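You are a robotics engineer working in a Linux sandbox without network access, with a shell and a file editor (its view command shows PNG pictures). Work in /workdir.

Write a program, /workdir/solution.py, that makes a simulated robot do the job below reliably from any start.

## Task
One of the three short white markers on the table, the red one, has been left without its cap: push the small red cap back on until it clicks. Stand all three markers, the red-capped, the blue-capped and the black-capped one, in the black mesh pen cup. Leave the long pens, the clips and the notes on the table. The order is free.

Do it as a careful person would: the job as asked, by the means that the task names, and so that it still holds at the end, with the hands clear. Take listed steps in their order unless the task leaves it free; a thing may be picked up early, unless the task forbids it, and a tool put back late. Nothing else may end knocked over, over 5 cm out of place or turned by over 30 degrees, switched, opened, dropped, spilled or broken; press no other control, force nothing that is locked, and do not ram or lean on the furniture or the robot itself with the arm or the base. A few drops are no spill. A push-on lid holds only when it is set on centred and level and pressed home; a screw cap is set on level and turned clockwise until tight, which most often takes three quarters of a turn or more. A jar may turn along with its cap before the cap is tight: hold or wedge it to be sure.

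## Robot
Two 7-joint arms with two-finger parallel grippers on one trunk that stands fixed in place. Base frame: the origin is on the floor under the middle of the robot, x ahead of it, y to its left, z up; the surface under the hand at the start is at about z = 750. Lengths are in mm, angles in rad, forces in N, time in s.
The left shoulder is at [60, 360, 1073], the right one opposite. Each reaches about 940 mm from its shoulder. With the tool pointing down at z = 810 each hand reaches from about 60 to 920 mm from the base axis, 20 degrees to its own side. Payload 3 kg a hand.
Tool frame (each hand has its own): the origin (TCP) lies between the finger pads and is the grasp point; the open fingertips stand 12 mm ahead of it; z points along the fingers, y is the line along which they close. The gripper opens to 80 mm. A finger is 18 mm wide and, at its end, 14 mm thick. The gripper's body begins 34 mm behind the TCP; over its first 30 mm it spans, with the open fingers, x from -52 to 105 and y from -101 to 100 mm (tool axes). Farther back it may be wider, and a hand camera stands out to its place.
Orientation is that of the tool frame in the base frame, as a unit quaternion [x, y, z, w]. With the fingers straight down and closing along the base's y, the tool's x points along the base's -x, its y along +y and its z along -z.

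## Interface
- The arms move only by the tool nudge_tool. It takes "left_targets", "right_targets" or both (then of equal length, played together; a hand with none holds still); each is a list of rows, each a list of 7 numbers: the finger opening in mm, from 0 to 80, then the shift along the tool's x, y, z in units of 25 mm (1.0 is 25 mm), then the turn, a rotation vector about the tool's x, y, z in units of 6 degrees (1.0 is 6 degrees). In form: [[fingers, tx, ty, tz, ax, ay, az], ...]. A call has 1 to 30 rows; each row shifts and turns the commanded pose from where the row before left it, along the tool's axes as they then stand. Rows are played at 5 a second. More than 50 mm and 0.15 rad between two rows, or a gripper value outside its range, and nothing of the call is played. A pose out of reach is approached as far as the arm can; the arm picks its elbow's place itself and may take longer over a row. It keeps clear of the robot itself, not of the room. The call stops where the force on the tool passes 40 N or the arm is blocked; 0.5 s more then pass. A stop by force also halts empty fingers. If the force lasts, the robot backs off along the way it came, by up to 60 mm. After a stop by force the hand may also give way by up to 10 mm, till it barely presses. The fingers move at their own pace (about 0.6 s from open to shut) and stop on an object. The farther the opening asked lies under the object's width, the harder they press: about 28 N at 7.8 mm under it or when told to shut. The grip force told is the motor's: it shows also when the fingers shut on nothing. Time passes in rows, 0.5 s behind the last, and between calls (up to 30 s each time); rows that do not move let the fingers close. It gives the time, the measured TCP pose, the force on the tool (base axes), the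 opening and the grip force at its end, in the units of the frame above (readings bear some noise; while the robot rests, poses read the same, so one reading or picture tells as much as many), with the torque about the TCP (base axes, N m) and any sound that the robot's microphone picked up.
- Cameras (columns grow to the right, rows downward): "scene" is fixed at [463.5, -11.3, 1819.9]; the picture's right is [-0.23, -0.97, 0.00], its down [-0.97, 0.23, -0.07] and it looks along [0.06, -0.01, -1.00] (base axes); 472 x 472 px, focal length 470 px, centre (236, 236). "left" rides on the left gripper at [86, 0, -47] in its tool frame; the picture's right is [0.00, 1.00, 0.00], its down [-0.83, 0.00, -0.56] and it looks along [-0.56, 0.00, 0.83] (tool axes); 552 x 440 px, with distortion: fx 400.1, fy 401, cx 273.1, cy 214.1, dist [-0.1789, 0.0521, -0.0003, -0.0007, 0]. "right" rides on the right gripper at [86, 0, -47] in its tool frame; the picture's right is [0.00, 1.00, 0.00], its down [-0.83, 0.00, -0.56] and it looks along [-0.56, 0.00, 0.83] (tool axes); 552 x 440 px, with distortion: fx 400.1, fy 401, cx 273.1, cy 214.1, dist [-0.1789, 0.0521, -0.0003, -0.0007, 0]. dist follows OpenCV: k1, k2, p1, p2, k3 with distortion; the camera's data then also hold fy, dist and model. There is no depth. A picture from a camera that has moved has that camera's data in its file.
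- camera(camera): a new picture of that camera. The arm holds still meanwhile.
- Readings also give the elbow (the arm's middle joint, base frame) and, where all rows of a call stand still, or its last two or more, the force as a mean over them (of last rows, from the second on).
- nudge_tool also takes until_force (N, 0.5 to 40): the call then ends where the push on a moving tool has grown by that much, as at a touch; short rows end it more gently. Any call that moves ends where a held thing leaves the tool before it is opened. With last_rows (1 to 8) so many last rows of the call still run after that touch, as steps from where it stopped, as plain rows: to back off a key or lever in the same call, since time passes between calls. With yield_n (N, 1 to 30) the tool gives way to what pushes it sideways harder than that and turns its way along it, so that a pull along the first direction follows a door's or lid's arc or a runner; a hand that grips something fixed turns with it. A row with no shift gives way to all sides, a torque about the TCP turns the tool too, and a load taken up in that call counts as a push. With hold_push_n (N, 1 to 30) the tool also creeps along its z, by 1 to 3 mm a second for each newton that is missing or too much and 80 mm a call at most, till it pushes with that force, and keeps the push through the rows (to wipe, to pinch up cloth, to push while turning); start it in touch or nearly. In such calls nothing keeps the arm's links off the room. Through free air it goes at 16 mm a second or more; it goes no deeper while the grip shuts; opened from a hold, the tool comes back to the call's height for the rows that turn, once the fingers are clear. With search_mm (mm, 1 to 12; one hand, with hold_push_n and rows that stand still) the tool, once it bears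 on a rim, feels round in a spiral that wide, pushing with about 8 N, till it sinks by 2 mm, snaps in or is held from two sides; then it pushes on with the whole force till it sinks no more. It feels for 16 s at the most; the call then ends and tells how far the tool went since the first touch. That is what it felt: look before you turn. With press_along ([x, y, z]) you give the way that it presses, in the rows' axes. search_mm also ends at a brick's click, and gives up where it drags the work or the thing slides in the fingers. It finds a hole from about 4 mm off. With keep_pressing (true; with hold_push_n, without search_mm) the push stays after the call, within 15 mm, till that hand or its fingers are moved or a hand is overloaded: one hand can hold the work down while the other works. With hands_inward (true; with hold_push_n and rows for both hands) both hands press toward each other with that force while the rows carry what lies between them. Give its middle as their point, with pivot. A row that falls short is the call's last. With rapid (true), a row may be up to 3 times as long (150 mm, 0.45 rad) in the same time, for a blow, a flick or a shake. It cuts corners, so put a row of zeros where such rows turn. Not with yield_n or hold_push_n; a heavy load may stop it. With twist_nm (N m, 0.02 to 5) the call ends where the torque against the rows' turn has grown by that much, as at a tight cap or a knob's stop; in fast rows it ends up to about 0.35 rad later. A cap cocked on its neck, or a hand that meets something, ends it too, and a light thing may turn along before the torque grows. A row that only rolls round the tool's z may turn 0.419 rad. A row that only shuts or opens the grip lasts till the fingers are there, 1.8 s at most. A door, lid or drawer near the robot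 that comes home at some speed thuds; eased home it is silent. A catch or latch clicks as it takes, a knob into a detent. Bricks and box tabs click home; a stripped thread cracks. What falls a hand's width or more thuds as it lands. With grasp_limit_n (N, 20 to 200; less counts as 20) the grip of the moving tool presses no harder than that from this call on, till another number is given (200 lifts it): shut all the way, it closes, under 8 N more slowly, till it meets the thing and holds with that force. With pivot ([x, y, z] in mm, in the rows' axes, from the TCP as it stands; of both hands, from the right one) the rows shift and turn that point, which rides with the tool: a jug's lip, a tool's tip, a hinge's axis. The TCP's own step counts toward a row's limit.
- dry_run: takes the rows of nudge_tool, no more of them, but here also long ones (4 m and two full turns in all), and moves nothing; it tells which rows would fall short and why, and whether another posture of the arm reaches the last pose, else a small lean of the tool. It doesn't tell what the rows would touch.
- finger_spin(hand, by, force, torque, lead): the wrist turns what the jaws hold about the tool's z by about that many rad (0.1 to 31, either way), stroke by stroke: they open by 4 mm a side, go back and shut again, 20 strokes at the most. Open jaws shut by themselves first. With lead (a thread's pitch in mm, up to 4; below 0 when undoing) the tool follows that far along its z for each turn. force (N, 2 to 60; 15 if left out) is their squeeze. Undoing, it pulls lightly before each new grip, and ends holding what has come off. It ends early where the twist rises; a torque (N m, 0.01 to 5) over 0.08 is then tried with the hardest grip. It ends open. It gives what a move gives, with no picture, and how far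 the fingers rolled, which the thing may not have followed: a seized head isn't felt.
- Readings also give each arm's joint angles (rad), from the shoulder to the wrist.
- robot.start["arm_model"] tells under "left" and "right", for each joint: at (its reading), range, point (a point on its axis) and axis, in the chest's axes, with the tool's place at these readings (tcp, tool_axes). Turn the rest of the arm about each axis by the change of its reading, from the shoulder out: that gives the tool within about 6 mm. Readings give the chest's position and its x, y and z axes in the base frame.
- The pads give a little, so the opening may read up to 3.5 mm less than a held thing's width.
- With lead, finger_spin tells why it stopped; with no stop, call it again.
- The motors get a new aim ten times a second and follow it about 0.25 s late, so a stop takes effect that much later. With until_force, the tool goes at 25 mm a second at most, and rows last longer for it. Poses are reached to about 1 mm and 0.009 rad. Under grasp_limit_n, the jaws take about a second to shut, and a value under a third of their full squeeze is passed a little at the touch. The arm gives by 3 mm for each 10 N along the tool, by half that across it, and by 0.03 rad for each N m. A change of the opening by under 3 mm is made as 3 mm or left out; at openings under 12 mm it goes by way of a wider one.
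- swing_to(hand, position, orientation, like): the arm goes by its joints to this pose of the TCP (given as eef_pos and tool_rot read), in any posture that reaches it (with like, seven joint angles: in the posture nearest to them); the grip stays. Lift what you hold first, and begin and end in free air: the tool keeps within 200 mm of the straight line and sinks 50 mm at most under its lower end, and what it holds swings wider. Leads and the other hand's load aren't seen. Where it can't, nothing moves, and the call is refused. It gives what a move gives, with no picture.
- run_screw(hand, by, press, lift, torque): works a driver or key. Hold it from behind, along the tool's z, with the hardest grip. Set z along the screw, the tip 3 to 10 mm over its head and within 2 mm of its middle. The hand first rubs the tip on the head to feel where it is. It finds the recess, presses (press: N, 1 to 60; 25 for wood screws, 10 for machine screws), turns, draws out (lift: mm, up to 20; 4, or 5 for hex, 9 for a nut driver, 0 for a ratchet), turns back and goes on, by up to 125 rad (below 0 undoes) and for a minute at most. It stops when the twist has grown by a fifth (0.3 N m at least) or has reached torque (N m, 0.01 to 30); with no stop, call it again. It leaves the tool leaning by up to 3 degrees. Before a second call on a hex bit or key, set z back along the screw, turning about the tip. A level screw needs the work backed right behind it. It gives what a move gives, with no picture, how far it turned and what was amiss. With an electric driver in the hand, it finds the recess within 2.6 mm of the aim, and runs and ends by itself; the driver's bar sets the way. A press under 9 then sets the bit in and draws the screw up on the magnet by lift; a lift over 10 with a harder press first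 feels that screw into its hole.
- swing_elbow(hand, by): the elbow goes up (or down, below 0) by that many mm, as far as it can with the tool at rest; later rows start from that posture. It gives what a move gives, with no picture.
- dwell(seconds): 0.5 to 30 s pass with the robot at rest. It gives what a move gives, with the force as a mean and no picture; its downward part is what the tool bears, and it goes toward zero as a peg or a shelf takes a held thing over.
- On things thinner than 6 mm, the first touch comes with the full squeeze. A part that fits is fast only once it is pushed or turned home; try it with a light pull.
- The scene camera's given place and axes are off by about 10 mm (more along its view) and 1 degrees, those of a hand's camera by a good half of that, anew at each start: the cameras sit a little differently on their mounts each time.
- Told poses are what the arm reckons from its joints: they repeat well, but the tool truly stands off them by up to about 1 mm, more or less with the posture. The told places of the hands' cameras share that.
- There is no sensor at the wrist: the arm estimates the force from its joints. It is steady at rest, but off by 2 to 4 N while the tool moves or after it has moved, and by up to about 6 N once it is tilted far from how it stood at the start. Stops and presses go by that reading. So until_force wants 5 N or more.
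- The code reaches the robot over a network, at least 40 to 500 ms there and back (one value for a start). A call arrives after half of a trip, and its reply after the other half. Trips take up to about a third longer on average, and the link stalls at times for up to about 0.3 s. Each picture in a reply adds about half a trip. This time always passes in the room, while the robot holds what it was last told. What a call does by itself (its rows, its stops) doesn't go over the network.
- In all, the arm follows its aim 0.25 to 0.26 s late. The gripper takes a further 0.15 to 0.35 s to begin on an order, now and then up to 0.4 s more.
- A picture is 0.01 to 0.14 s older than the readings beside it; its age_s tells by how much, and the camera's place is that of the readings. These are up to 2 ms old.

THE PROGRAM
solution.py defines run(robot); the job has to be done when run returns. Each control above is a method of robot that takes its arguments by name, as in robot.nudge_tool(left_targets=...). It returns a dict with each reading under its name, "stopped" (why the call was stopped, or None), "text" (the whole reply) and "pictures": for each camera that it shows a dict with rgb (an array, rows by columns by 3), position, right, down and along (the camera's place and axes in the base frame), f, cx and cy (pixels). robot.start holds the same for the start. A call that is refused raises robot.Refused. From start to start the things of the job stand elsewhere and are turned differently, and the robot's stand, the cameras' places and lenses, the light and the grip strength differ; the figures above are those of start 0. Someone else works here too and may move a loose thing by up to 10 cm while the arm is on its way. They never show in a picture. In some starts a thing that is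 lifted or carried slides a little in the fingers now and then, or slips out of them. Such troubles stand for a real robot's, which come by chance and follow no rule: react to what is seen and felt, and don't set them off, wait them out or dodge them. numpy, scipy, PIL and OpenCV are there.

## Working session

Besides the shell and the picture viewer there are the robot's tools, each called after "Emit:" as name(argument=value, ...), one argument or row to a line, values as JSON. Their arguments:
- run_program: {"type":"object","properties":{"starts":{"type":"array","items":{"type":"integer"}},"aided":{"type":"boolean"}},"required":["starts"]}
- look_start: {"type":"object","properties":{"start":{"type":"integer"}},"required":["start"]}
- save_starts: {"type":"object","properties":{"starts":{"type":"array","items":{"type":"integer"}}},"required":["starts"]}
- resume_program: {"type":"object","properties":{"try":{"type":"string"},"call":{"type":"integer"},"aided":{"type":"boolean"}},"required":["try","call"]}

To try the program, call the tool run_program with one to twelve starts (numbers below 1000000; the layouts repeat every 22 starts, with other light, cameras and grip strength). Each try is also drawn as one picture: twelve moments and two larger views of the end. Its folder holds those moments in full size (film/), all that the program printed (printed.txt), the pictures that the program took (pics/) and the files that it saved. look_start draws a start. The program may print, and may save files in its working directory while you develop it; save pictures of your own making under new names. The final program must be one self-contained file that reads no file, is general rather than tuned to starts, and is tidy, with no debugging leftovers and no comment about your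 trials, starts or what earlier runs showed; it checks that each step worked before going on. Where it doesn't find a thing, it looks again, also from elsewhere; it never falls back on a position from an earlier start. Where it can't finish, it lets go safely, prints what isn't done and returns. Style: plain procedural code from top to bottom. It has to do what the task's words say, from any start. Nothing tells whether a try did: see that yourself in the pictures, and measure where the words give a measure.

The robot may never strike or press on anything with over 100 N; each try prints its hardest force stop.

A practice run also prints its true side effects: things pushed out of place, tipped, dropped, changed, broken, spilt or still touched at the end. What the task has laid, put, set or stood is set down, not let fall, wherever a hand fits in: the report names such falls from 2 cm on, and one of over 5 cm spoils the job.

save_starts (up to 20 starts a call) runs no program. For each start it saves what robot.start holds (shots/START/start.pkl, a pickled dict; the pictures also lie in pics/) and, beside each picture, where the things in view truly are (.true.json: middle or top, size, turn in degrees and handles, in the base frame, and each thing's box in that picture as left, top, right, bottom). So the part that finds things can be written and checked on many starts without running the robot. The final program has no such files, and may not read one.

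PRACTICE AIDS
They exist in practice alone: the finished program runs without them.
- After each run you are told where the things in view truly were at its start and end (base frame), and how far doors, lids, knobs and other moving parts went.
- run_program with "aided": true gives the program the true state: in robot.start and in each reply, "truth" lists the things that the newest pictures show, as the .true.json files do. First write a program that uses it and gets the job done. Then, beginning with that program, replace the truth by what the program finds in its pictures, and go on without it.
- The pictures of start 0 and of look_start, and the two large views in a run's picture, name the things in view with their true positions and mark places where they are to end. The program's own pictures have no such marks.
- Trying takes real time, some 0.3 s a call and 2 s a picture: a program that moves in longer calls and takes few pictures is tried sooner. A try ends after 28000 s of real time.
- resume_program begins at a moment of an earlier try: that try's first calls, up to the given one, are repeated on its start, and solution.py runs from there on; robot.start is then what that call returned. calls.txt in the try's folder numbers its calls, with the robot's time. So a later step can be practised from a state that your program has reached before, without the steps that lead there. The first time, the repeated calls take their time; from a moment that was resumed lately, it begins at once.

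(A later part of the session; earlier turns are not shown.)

Emit:
run_program(
  starts=[20,21,200,203,206],
  aided=false,
)

```text
start 20: the program ran to its end; ended at 347 s after 153 calls; force stops 0; side effects: none; picture: runs/024_start20/film.png
truly, at the start (base frame, mm): red marker middle [759.0, -156.0, 755.0], turned 15.0 degrees; pen cup middle [635.0, 306.0, 799.0], turned -45.0 degrees; blue marker middle [419.0, -135.0, 755.0], turned 0.0 degrees; black marker middle [493.0, 129.0, 755.0], turned -30.0 degrees; black pen button middle [632.0, -189.0, 768.0], slid to -0.0 (shut 0.0, open 7.0); gel pen middle [588.0, -242.0, 755.0], turned 113.0 degrees; medium pink clip jaw middle [604.0, -215.0, 756.0], turned to -0.0 degrees (shut 0.0, open 36.0); black pen button middle [521.0, -272.0, 756.0], slid to -0.0 (shut 0.0, open 7.0); pen cap middle [580.0, -167.0, 756.0], turned 83.0 degrees; memo note middle [557.0, -257.0, 750.0], its own corners [[538.0, -307.0, 750.0], [607.0, -276.0, 750.0], [577.0, -207.0, 750.0], [507.0, -237.0, 750.0]], 100% lying open; medium binder clip middle [603.0, -215.0, 753.0], turned 58.0 degrees; upper medium pink clip handle middle [616.0, -195.0, 754.0], turned to -0.0 degrees (shut 0.0, open 163.0); memo note middle [593.0, -182.0, 751.0], its own corners [[629.0, -142.0, 751.0], [553.0, -146.0, 750.0], [558.0, -222.0, 755.0], [633.0, -218.0, 750.0]], 100% lying open; gel pen middle [593.0, -127.0, 761.0], turned -151.0 degrees; lower medium pink clip handle middle [616.0, -196.0, 752.0], turned to -0.0 degrees (shut 0.0, open 163.0); memo note middle [546.0, -155.0, 750.0], its own corners [[578.0, -198.0, 750.0], [590.0, -123.0, 750.0], [515.0, -111.0, 750.0], [502.0, -186.0, 750.0]], 100%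 lying open
truly, at the end (base frame, mm): red marker middle [621.0, 295.0, 797.0], turned 146.0 degrees; pen cup middle [635.0, 306.0, 799.0], turned -45.0 degrees; blue marker middle [623.0, 318.0, 797.0], turned 148.0 degrees; black marker middle [617.0, 306.0, 798.0], turned -165.0 degrees; marker cap middle [605.0, 319.0, 832.0], turned 148.0 degrees; marker cap middle [602.0, 307.0, 834.0], turned -165.0 degrees; marker cap middle [604.0, 297.0, 833.0], turned 150.0 degrees; black pen button middle [521.0, -272.0, 756.0], slid to -0.0 (shut 0.0, open 7.0); memo note middle [557.0, -257.0, 750.0], its own corners [[538.0, -307.0, 750.0], [607.0, -276.0, 750.0], [577.0, -207.0, 750.0], [507.0, -237.0, 750.0]], 100% lying open; storage box middle [678.0, -439.0, 798.0], turned -87.0 degrees; gel pen middle [588.0, -242.0, 755.0], turned 113.0 degrees; storage box lid middle [687.0, -584.0, 827.0], turned to 182.3 degrees (shut 0.0, open 182.0); medium pink clip jaw middle [604.0, -215.0, 756.0], turned to -0.0 degrees (shut 0.0, open 36.0); medium binder clip middle [603.0, -215.0, 753.0], turned 58.0 degrees; memo note middle [646.0, -270.0, 750.0], its own corners [[685.0, -234.0, 750.0], [609.0, -231.0, 750.0], [607.0, -307.0, 750.0], [683.0, -310.0, 750.0]], 100% lying open; memo note middle [546.0, -155.0, 750.0], its own corners [[578.0, -198.0, 750.0], [590.0, -123.0, 750.0], [515.0, -111.0, 750.0], [502.0, -186.0, 750.0]], 100% lying open
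truly, parts that move: black pen button slides from 0 (shut) to 7 (open) mm: -0 at the start, -0 to -0 on the way, -0 at the end; medium pink clip jaw turns from 0 (shut) to 36 (open) degrees: -0 at the start, -0 to -0 on the way, -0 at the end; upper medium pink clip handle turns from 0 (shut) to 163 (open) degrees: -0 at the start, -0 to -0 on the way, -0 at the end; lower medium pink clip handle turns from 0 (shut) to 163 (open) degrees: -0 at the start, -0 to -0 on the way, -0 at the end; storage box lid turns from 0 (shut) to 182 (open) degrees: 182.3 at the start, 182.3 to 182.3 on the way, 182.3 at the end; black pen refill slides from 0 (shut) to 7 (open) mm: -0 at the start, -0 to -0 on the way, -0 at the end; clear pen refill slides from 0 (shut) to 7 (open) mm: -0 at the start, -0 to -0 on the way, -0 at the end; small pink clip jaw turns from 0 (shut) to 36 (open) degrees: -0 at the start, -0 to -0 on the way, -0 at the end
The red marker is capped, and all three markers stand in the cup.

start 21: the program ran to its end; ended at 345 s after 156 calls; force stops 0; side effects: none; picture: runs/024_start21/film.png
truly, at the start (base frame, mm): red marker middle [809.0, -206.0, 755.0], turned 15.0 degrees; pen cup middle [697.0, 289.0, 799.0], turned -99.0 degrees; blue marker middle [469.0, -185.0, 755.0], turned 0.0 degrees; black marker middle [543.0, 79.0, 755.0], turned -30.0 degrees; black pen button middle [692.0, -231.0, 766.0], slid to -0.0 (shut 0.0, open 7.0); medium pink clip jaw middle [654.0, -265.0, 756.0], turned to -0.0 degrees (shut 0.0, open 36.0); gel pen middle [638.0, -292.0, 755.0], turned 113.0 degrees; pen cap middle [629.0, -220.0, 756.0], turned 84.0 degrees; medium binder clip middle [653.0, -265.0, 753.0], turned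 58.0 degrees; upper medium pink clip handle middle [666.0, -245.0, 754.0], turned to -0.0 degrees (shut 0.0, open 163.0); black pen button middle [571.0, -322.0, 756.0], slid to -0.0 (shut 0.0, open 7.0); lower medium pink clip handle middle [666.0, -246.0, 752.0], turned to -0.0 degrees (shut 0.0, open 163.0); memo note middle [607.0, -307.0, 750.0], its own corners [[588.0, -357.0, 750.0], [657.0, -326.0, 750.0], [627.0, -257.0, 750.0], [557.0, -287.0, 750.0]], 100% lying open; black pen refill middle [684.0, -233.0, 755.0], slid to -0.0 (shut 0.0, open 7.0); black pen refill middle [700.0, -268.0, 756.0], slid to -0.0 (shut 0.0, open 7.0); memo note middle [643.0, -233.0, 751.0], its own corners [[678.0, -192.0, 751.0], [602.0, -198.0, 751.0], [609.0, -273.0, 756.0], [684.0, -268.0, 750.0]], 100% lying open
truly, at the end (base frame, mm): red marker middle [681.0, 282.0, 797.0], turned 150.0 degrees; pen cup middle [695.0, 291.0, 799.0], turned -101.0 degrees; blue marker middle [683.0, 306.0, 798.0], turned 153.0 degrees; black marker middle [677.0, 294.0, 798.0], turned -170.0 degrees; black pen button middle [571.0, -322.0, 756.0], slid to -0.0 (shut 0.0, open 7.0); marker cap middle [667.0, 307.0, 834.0], turned 153.0 degrees; marker cap middle [662.0, 296.0, 835.0], turned -170.0 degrees; marker cap middle [664.0, 285.0, 832.0], turned 176.0 degrees; memo note middle [607.0, -307.0, 750.0], its own corners [[588.0, -357.0, 750.0], [657.0, -326.0, 750.0], [627.0, -257.0, 750.0], [557.0, -287.0, 750.0]], 100% lying open; gel pen middle [638.0, -292.0, 755.0], turned 113.0 degrees; medium pink clip jaw middle [654.0, -265.0, 756.0], turned to -0.0 degrees (shut 0.0, open 36.0); medium binder clip middle [653.0, -265.0, 753.0], turned 58.0 degrees; memo note middle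 [596.0, -205.0, 750.0], its own corners [[628.0, -248.0, 750.0], [639.0, -173.0, 750.0], [564.0, -161.0, 750.0], [553.0, -236.0, 750.0]], 100% lying open; pen cap middle [629.0, -220.0, 756.0], turned 84.0 degrees; storage box middle [728.0, -489.0, 798.0], turned -87.0 degrees; memo note middle [643.0, -233.0, 751.0], its own corners [[678.0, -192.0, 751.0], [602.0, -198.0, 751.0], [609.0, -273.0, 756.0], [684.0, -268.0, 750.0]], 100% lying open
truly, parts that move: black pen button slides from 0 (shut) to 7 (open) mm: -0 at the start, -0 to -0 on the way, -0 at the end; medium pink clip jaw turns from 0 (shut) to 36 (open) degrees: -0 at the start, -0 to -0 on the way, -0 at the end; upper medium pink clip handle turns from 0 (shut) to 163 (open) degrees: -0 at the start, -0 to -0 on the way, -0 at the end; lower medium pink clip handle turns from 0 (shut) to 163 (open) degrees: -0 at the start, -0 to -0 on the way, -0 at the end; black pen refill slides from 0 (shut) to 7 (open) mm: -0 at the start, -0 to -0 on the way, -0 at the end; clear pen refill slides from 0 (shut) to 7 (open) mm: -0 at the start, -0 to -0 on the way, -0 at the end; small pink clip jaw turns from 0 (shut) to 36 (open) degrees: -0 at the start, -0 to -0 on the way, -0 at the end; upper small pink clip handle turns from 0 (shut) to 165 (open) degrees: -0 at the start, -0 to -0 on the way, -0 at the end
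The red marker is capped, and all three markers stand in the cup.

start 200: the program ran to its end; ended at 355 s after 153 calls; force stops 0; side effects: none; picture: runs/024_start200/film.png
truly, at the start (base frame, mm): red marker middle [759.0, -156.0, 755.0], turned 15.0 degrees; pen cup middle [748.0, 170.0, 799.0], turned -173.0 degrees; blue marker middle [419.0, -135.0, 755.0], turned 0.0 degrees; black marker middle [493.0, 129.0, 755.0], turned -30.0 degrees; marker cap middle [513.0, 163.0, 755.0], turned -30.0 degrees; marker cap middle [460.0, -31.0, 763.0], turned -90.0 degrees; black pen button middle [634.0, -187.0, 767.0], slid to -0.0 (shut 0.0, open 7.0); gel pen middle [588.0, -242.0, 755.0], turned 113.0 degrees; black pen button middle [521.0, -272.0, 756.0], slid to -0.0 (shut 0.0, open 7.0); medium pink clip jaw middle [604.0, -215.0, 756.0], turned to -0.0 degrees (shut 0.0, open 36.0); pen cap middle [580.0, -166.0, 756.0], turned 82.0 degrees; memo note middle [557.0, -257.0, 750.0], its own corners [[538.0, -307.0, 750.0], [607.0, -276.0, 750.0], [577.0, -207.0, 750.0], [507.0, -237.0, 750.0]], 100% lying open; medium binder clip middle [603.0, -216.0, 753.0], turned 58.0 degrees; gel pen middle [594.0, -126.0, 761.0], turned -149.0 degrees; upper medium pink clip handle middle [616.0, -196.0, 754.0], turned to -0.0 degrees (shut 0.0, open 163.0); memo note middle [593.0, -182.0, 751.0], its own corners [[629.0, -142.0, 751.0], [553.0, -147.0, 751.0], [558.0, -222.0, 756.0], [633.0, -218.0, 750.0]], 100% lying open
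truly, at the end (base frame, mm): red marker middle [735.0, 163.0, 796.0], turned 134.0 degrees; pen cup middle [748.0, 170.0, 799.0], turned -173.0 degrees; blue marker middle [742.0, 184.0, 796.0], turned 135.0 degrees; black marker middle [733.0, 175.0, 797.0], turned -173.0 degrees; black pen button middle [521.0, -272.0, 756.0], slid to -0.0 (shut 0.0, open 7.0); memo note middle [557.0, -257.0, 750.0], its own corners [[538.0, -307.0, 750.0], [607.0, -276.0, 750.0], [577.0, -207.0, 750.0], [507.0, -237.0, 750.0]], 100% lying open; storage box middle [678.0, -439.0, 798.0], turned -87.0 degrees; gel pen middle [588.0, -242.0, 755.0], turned 113.0 degrees; storage box lid middle [687.0, -584.0, 827.0], turned to 182.3 degrees (shut 0.0, open 182.0); medium pink clip jaw middle [604.0, -215.0, 756.0], turned to -0.0 degrees (shut 0.0, open 36.0); medium binder clip middle [603.0, -216.0, 753.0], turned 58.0 degrees; memo note middle [646.0, -270.0, 750.0], its own corners [[685.0, -234.0, 750.0], [609.0, -231.0, 750.0], [607.0, -307.0, 750.0], [683.0, -310.0, 750.0]], 100% lying open; memo note middle [546.0, -154.0, 750.0], its own corners [[578.0, -198.0, 750.0], [589.0, -123.0, 750.0], [514.0, -111.0, 750.0], [503.0, -186.0, 750.0]], 100% lying open; pen cap middle [580.0, -166.0, 756.0], turned 82.0 degrees; memo note middle [593.0, -182.0, 751.0], its own corners [[629.0, -142.0, 751.0], [553.0, -147.0, 751.0], [558.0, -222.0, 756.0], [633.0, -218.0, 750.0]], 100% lying open; large green clip jaw middle [672.0, -260.0, 758.0], turned to -0.0 degrees (shut 0.0, open 36.0)
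truly, parts that move: black pen button slides from 0 (shut) to 7 (open) mm: -0 at the start, -0 to -0 on the way, -0 at the end; medium pink clip jaw turns from 0 (shut) to 36 (open) degrees: -0 at the start, -0 to -0 on the way, -0 at the end; upper medium pink clip handle turns from 0 (shut) to 163 (open) degrees: -0 at the start, -0 to -0 on the way, -0 at the end; storage box lid turns from 0 (shut) to 182 (open) degrees: 182.3 at the start, 182.3 to 182.3 on the way, 182.3 at the end; black pen refill slides from 0 (shut) to 7 (open) mm: -0 at the start, -0 to -0 on the way, -0 at the end; clear pen refill slides from 0 (shut) to 7 (open) mm: -0 at the start, -0 to -0 on the way, -0 at the end; clear pen button slides from 0 (shut) to 7 (open) mm: -0 at the start, -0 to -0 on the way, -0 at the end; small pink clip jaw turns from 0 (shut) to 36 (open) degrees: -0 at the start, -0 to -0 on the way, -0 at the end
The red marker is capped, and all three markers stand in the cup.

start 203: the program ran to its end; ended at 370 s after 163 calls; force stops 0; side effects: none; picture: runs/024_start203/film.png
truly, at the start (base frame, mm): red marker middle [809.0, -156.0, 755.0], turned 15.0 degrees; pen cup middle [825.0, 201.0, 799.0], turned -28.0 degrees; blue marker middle [469.0, -135.0, 755.0], turned 0.0 degrees; black marker middle [543.0, 129.0, 755.0], turned -30.0 degrees; marker cap middle [563.0, 163.0, 755.0], turned -30.0 degrees; pen cap middle [629.0, -170.0, 756.0], turned 85.0 degrees; black pen button middle [571.0, -272.0, 756.0], slid to -0.0 (shut 0.0, open 7.0); memo note middle [596.0, -155.0, 750.0], its own corners [[628.0, -198.0, 750.0], [639.0, -123.0, 750.0], [564.0, -111.0, 750.0], [553.0, -186.0, 750.0]], 100% lying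 open; gel pen middle [638.0, -242.0, 755.0], turned 113.0 degrees; black pen button middle [686.0, -184.0, 767.0], slid to -0.0 (shut 0.0, open 7.0); medium pink clip jaw middle [654.0, -215.0, 756.0], turned to -0.0 degrees (shut 0.0, open 36.0); gel pen middle [644.0, -124.0, 761.0], turned -148.0 degrees; memo note middle [607.0, -257.0, 750.0], its own corners [[588.0, -307.0, 750.0], [657.0, -276.0, 750.0], [627.0, -207.0, 750.0], [557.0, -237.0, 750.0]], 100% lying open; upper small pink clip handle middle [615.0, -117.0, 754.0], turned to -0.0 degrees (shut 0.0, open 165.0); memo note middle [643.0, -182.0, 751.0], its own corners [[679.0, -142.0, 751.0], [603.0, -147.0, 751.0], [608.0, -222.0, 756.0], [684.0, -218.0, 750.0]], 100% lying open; small pink clip jaw middle [604.0, -104.0, 755.0], turned to -0.0 degrees (shut 0.0, open 36.0)
truly, at the end (base frame, mm): red marker middle [811.0, 191.0, 797.0], turned 136.0 degrees; pen cup middle [825.0, 201.0, 799.0], turned -29.0 degrees; blue marker middle [815.0, 214.0, 797.0], turned 132.0 degrees; black marker middle [808.0, 202.0, 798.0], turned -173.0 degrees; black pen button middle [571.0, -272.0, 756.0], slid to -0.0 (shut 0.0, open 7.0); memo note middle [607.0, -257.0, 750.0], its own corners [[588.0, -307.0, 750.0], [657.0, -276.0, 750.0], [627.0, -207.0, 750.0], [557.0, -237.0, 750.0]], 100% lying open; gel pen middle [638.0, -242.0, 755.0], turned 113.0 degrees; storage box middle [728.0, -439.0, 798.0], turned -87.0 degrees; storage box lid middle [737.0, -584.0, 827.0], turned to 182.3 degrees (shut 0.0, open 182.0); medium pink clip jaw middle [654.0, -215.0, 756.0], turned to -0.0 degrees (shut 0.0, open 36.0); medium binder clip middle [653.0, -215.0, 753.0], turned 58.0 degrees; memo note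 middle [696.0, -270.0, 750.0], its own corners [[735.0, -234.0, 750.0], [659.0, -231.0, 750.0], [657.0, -307.0, 750.0], [733.0, -310.0, 750.0]], 100% lying open; memo note middle [596.0, -155.0, 750.0], its own corners [[628.0, -198.0, 750.0], [639.0, -123.0, 750.0], [564.0, -111.0, 750.0], [552.0, -186.0, 750.0]], 100% lying open; pen cap middle [629.0, -170.0, 756.0], turned 84.0 degrees; memo note middle [643.0, -182.0, 751.0], its own corners [[678.0, -142.0, 751.0], [603.0, -147.0, 751.0], [608.0, -223.0, 756.0], [684.0, -218.0, 750.0]], 100% lying open; upper medium pink clip handle middle [666.0, -195.0, 754.0], turned to -0.0 degrees (shut 0.0, open 163.0)
truly, parts that move: black pen button slides from 0 (shut) to 7 (open) mm: -0 at the start, -0 to -0 on the way, -0 at the end; medium pink clip jaw turns from 0 (shut) to 36 (open) degrees: -0 at the start, -0 to -0 on the way, -0 at the end; upper small pink clip handle turns from 0 (shut) to 165 (open) degrees: -0 at the start, -0 to -0 on the way, -0 at the end; small pink clip jaw turns from 0 (shut) to 36 (open) degrees: -0 at the start, -0 to -0 on the way, -0 at the end; storage box lid turns from 0 (shut) to 182 (open) degrees: 182.3 at the start, 182.3 to 182.3 on the way, 182.3 at the end; black pen refill slides from 0 (shut) to 7 (open) mm: -0 at the start, -0 to -0 on the way, -0 at the end; clear pen refill slides from 0 (shut) to 7 (open) mm: -0 at the start, -0 to -0 on the way, -0 at the end; clear pen button slides from 0 (shut) to 7 (open) mm: -0 at the start, -0 to -0 on the way, -0 at the end
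The red marker is capped, and all three markers stand in the cup.

start 206: the program ran to its end; ended at 403 s after 166 calls; force stops 0; side effects: none; picture: runs/024_start206/film.png
truly, at the start (base frame, mm): red marker middle [809.0, -205.0, 755.0], turned 15.0 degrees; pen cup middle [704.0, 47.0, 799.0], turned -20.0 degrees; blue marker middle [469.0, -184.0, 755.0], turned 0.0 degrees; black marker middle [543.0, 79.0, 755.0], turned -30.0 degrees; marker cap middle [563.0, 113.0, 755.0], turned -30.0 degrees; black pen button middle [572.0, -322.0, 756.0], slid to -0.0 (shut 0.0, open 7.0); gel pen middle [638.0, -292.0, 755.0], turned 113.0 degrees; memo note middle [607.0, -307.0, 750.0], its own corners [[588.0, -357.0, 750.0], [657.0, -326.0, 750.0], [627.0, -257.0, 750.0], [557.0, -287.0, 750.0]], 100% lying open; pen cap middle [630.0, -217.0, 756.0], turned 83.0 degrees; medium pink clip jaw middle [654.0, -265.0, 756.0], turned to -0.0 degrees (shut 0.0, open 36.0); black pen button middle [682.0, -238.0, 768.0], slid to -0.0 (shut 0.0, open 7.0); memo note middle [596.0, -205.0, 750.0], its own corners [[628.0, -248.0, 750.0], [639.0, -173.0, 750.0], [564.0, -161.0, 750.0], [553.0, -236.0, 750.0]], 100% lying open; marker cap middle [510.0, -80.0, 763.0], turned -90.0 degrees; medium binder clip middle [653.0, -265.0, 753.0], turned 58.0 degrees; memo note middle [643.0, -233.0, 751.0], its own corners [[678.0, -192.0, 751.0], [603.0, -198.0, 751.0], [609.0, -273.0, 756.0], [684.0, -268.0, 750.0]], 100% lying open; upper medium pink clip handle middle [666.0, -245.0, 754.0], turned to -0.0 degrees (shut 0.0, open 163.0)
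truly, at the end (base frame, mm): red marker middle [688.0, 41.0, 797.0], turned 115.0 degrees; pen cup middle [704.0, 47.0, 799.0], turned -20.0 degrees; blue marker middle [697.0, 62.0, 797.0], turned 129.0 degrees; black marker middle [688.0, 53.0, 798.0], turned 175.0 degrees; black pen button middle [572.0, -322.0, 756.0], slid to -0.0 (shut 0.0, open 7.0); memo note middle [607.0, -307.0, 750.0], its own corners [[588.0, -357.0, 750.0], [657.0, -326.0, 750.0], [627.0, -257.0, 750.0], [557.0, -287.0, 750.0]], 100% lying open; gel pen middle [638.0, -292.0, 755.0], turned 113.0 degrees; medium pink clip jaw middle [654.0, -265.0, 756.0], turned to -0.0 degrees (shut 0.0, open 36.0); medium binder clip middle [653.0, -265.0, 753.0], turned 58.0 degrees; memo note middle [596.0, -205.0, 750.0], its own corners [[628.0, -248.0, 750.0], [639.0, -173.0, 750.0], [564.0, -161.0, 750.0], [553.0, -236.0, 750.0]], 100% lying open; pen cap middle [630.0, -217.0, 756.0], turned 83.0 degrees; storage box middle [728.0, -489.0, 798.0], turned -87.0 degrees; memo note middle [643.0, -233.0, 751.0], its own corners [[678.0, -192.0, 751.0], [603.0, -198.0, 751.0], [609.0, -273.0, 756.0], [684.0, -268.0, 750.0]], 100% lying open; memo note middle [696.0, -320.0, 750.0], its own corners [[735.0, -283.0, 750.0], [659.0, -281.0, 750.0], [657.0, -357.0, 750.0], [733.0, -359.0, 750.0]], 100% lying open; upper medium pink clip handle middle [666.0, -245.0, 754.0], turned to -0.0 degrees (shut 0.0, open 163.0); lower medium pink clip handle middle [666.0, -246.0, 752.0], turned to -0.0 degrees (shut 0.0, open 163.0)
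truly, parts that move: black pen button slides from 0 (shut) to 7 (open) mm: -0 at the start, -0 to -0 on the way, -0 at the end; medium pink clip jaw turns from 0 (shut) to 36 (open) degrees: -0 at the start, -0 to -0 on the way, -0 at the end; upper medium pink clip handle turns from 0 (shut) to 163 (open) degrees: -0 at the start, -0 to -0 on the way, -0 at the end; lower medium pink clip handle turns from 0 (shut) to 163 (open) degrees: -0 at the start, -0 to -0 on the way, -0 at the end; black pen refill slides from 0 (shut) to 7 (open) mm: -0 at the start, -0 to -0 on the way, -0 at the end; clear pen refill slides from 0 (shut) to 7 (open) mm: -0 at the start, -0 to -0 on the way, -0 at the end; small pink clip jaw turns from 0 (shut) to 36 (open) degrees: -0 at the start, -0 to -0 on the way, -0 at the end; medium green clip jaw turns from 0 (shut) to 36 (open) degrees: -0 at the start, -0 to -0 on the way, -0 at the end
The red marker is capped, and all three markers stand in the cup.
```

View /workdir/runs/024_start20/film.png

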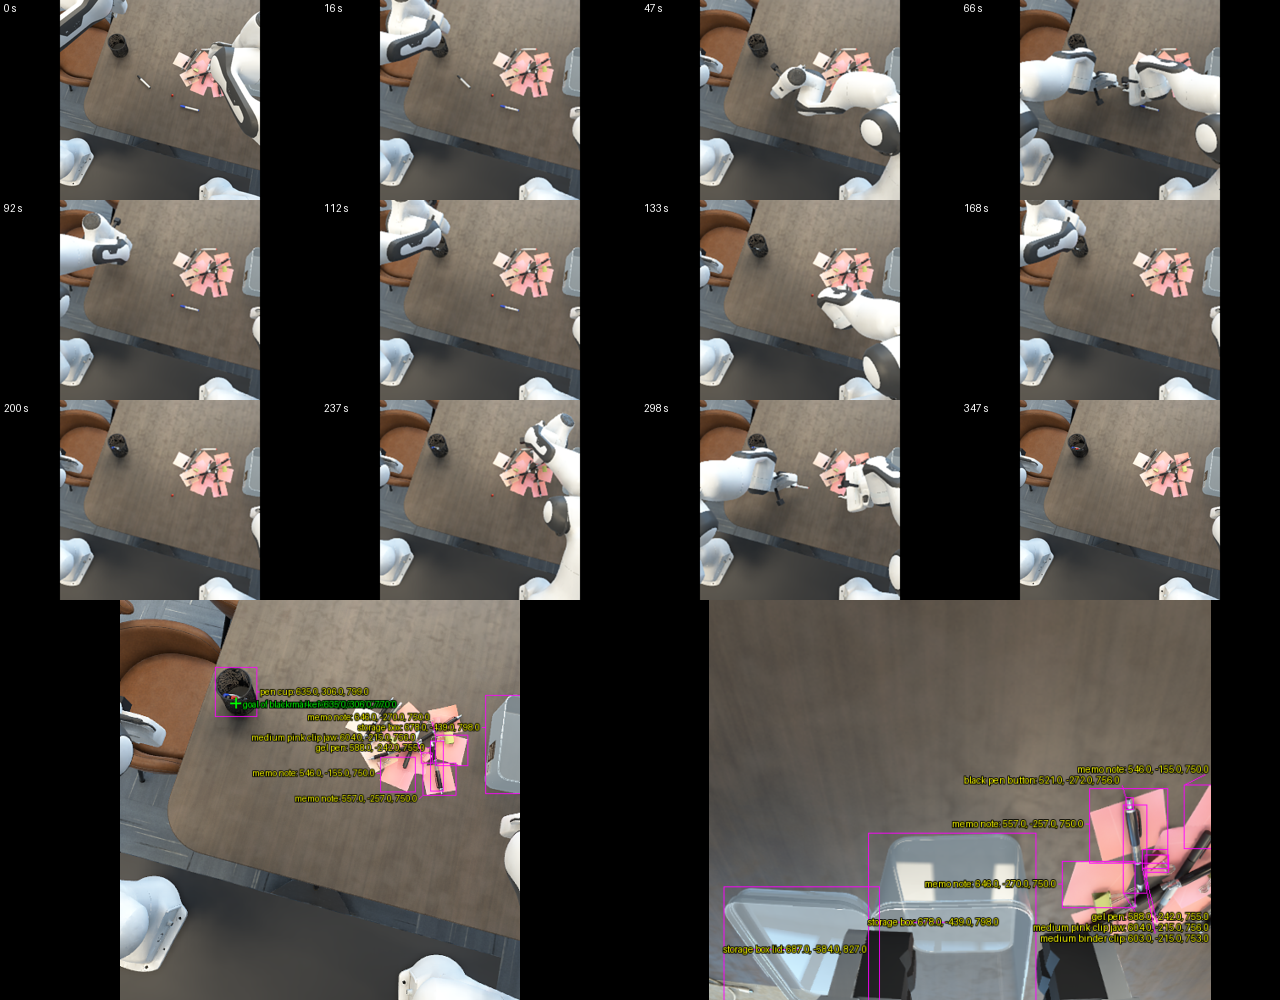

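View /workdir/runs/024_start21/film.png

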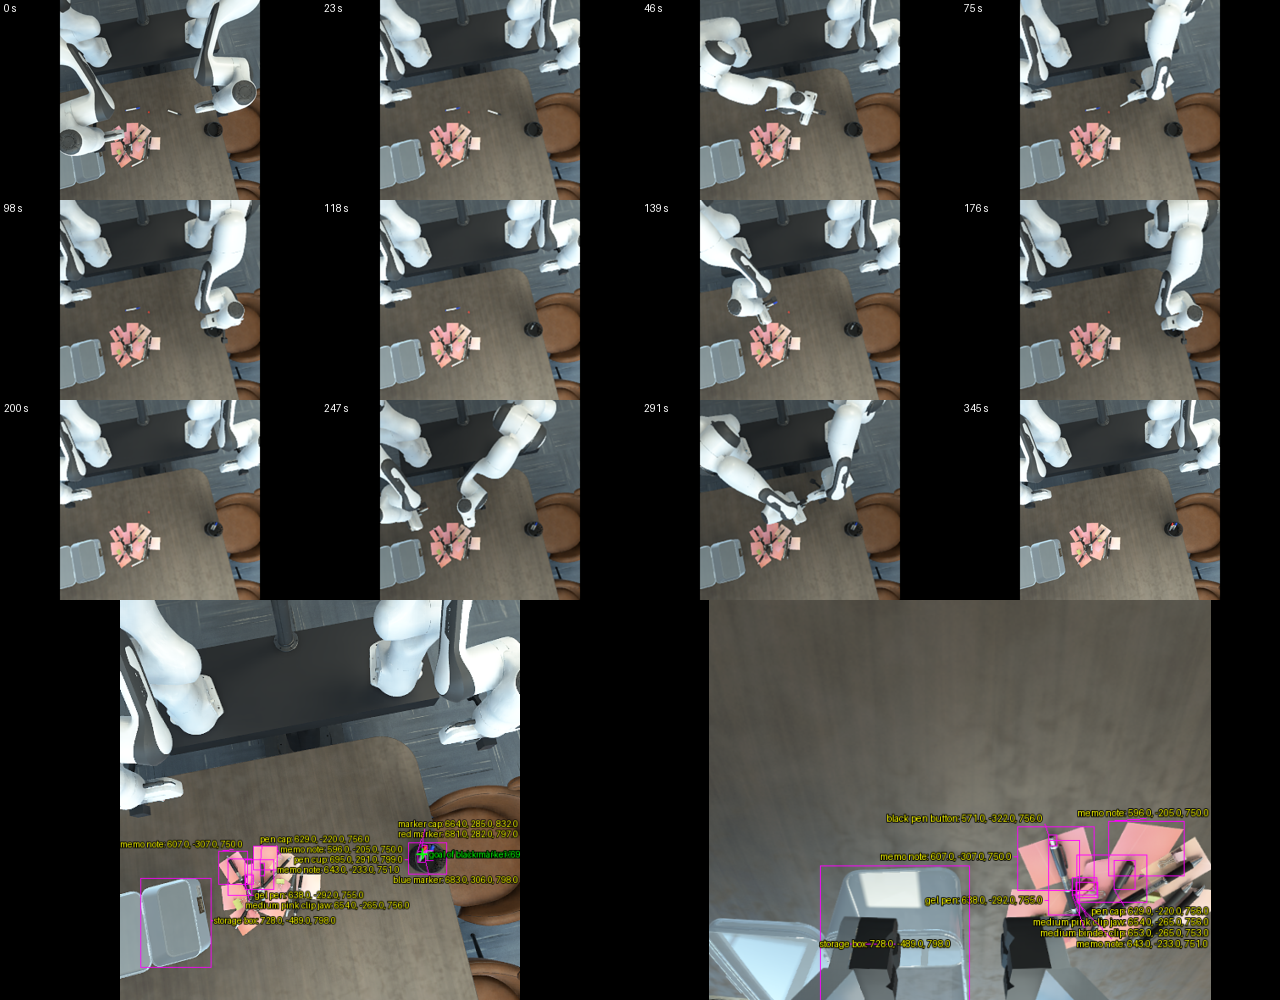

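```bash
cd /workdir && ls runs/024_start20 runs/024_start20/film; ls runs/024_start20/pics | tail -8; for r in runs/024_*; do echo $r; cat $r/printed.txt; grep -c . $r/calls.txt; done; head -5 runs/024_start20/calls.txt | cut -c1-300; grep -il snap runs/024_*/calls.txt
```

```text
runs/024_start20:
calls.txt
film
film.png
pics
printed.txt
solution.py

runs/024_start20/film:
00_0s.png
01_16s.png
02_47s.png
03_66s.png
04_92s.png
05_112s.png
06_133s.png
07_168s.png
08_200s.png
09_237s.png
10_298s.png
11_347s.png
169_left.json
169_left.png
174_left.json
174_left.png
178_scene.json
178_scene.png
180_left.json
180_left.png
runs/024_start20
The red marker is capped, and all three markers stand in the cup.
153
runs/024_start200
The red marker is capped, and all three markers stand in the cup.
153
runs/024_start203
The red marker is capped, and all three markers stand in the cup.
163
runs/024_start206
The red marker is capped, and all three markers stand in the cup.
166
runs/024_start21
The red marker is capped, and all three markers stand in the cup.
156
1 2.2 s nudge_tool
2 3.1 s nudge_tool
3 3.2 s camera
4 6.9 s nudge_tool
5 7.7 s nudge_tool
```

```bash
cd /workdir && cat > tmp/ends.py <<'E'
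import sys,glob,os
from PIL import Image,ImageDraw
runs=sorted(sum((glob.glob(f'runs/{p}_start*') for p in sys.argv[1:]),[]))
cols=min(len(runs),4); rows=(len(runs)+cols-1)//cols
W,H=400,400
out=Image.new('RGB',(cols*W,rows*H))
for i,r in enumerate(runs):
    f=sorted(glob.glob(r+'/pics/*_left.png'),key=lambda s:int(os.path.basename(s).split('_')[0]))[-1]
    im=Image.open(f).convert('RGB').crop((136,60,416,340)).resize((W,H),Image.LANCZOS)
    im=im.point(lambda v:int(255*(v/255)**0.7))
    ImageDraw.Draw(im).text((4,4),r[5:],fill=(255,255,0))
    out.paste(im,(i%cols*W,i//cols*H))
out.save('tmp/ends.png')
E
python3 tmp/ends.py 024
```

```text
(no output)
```

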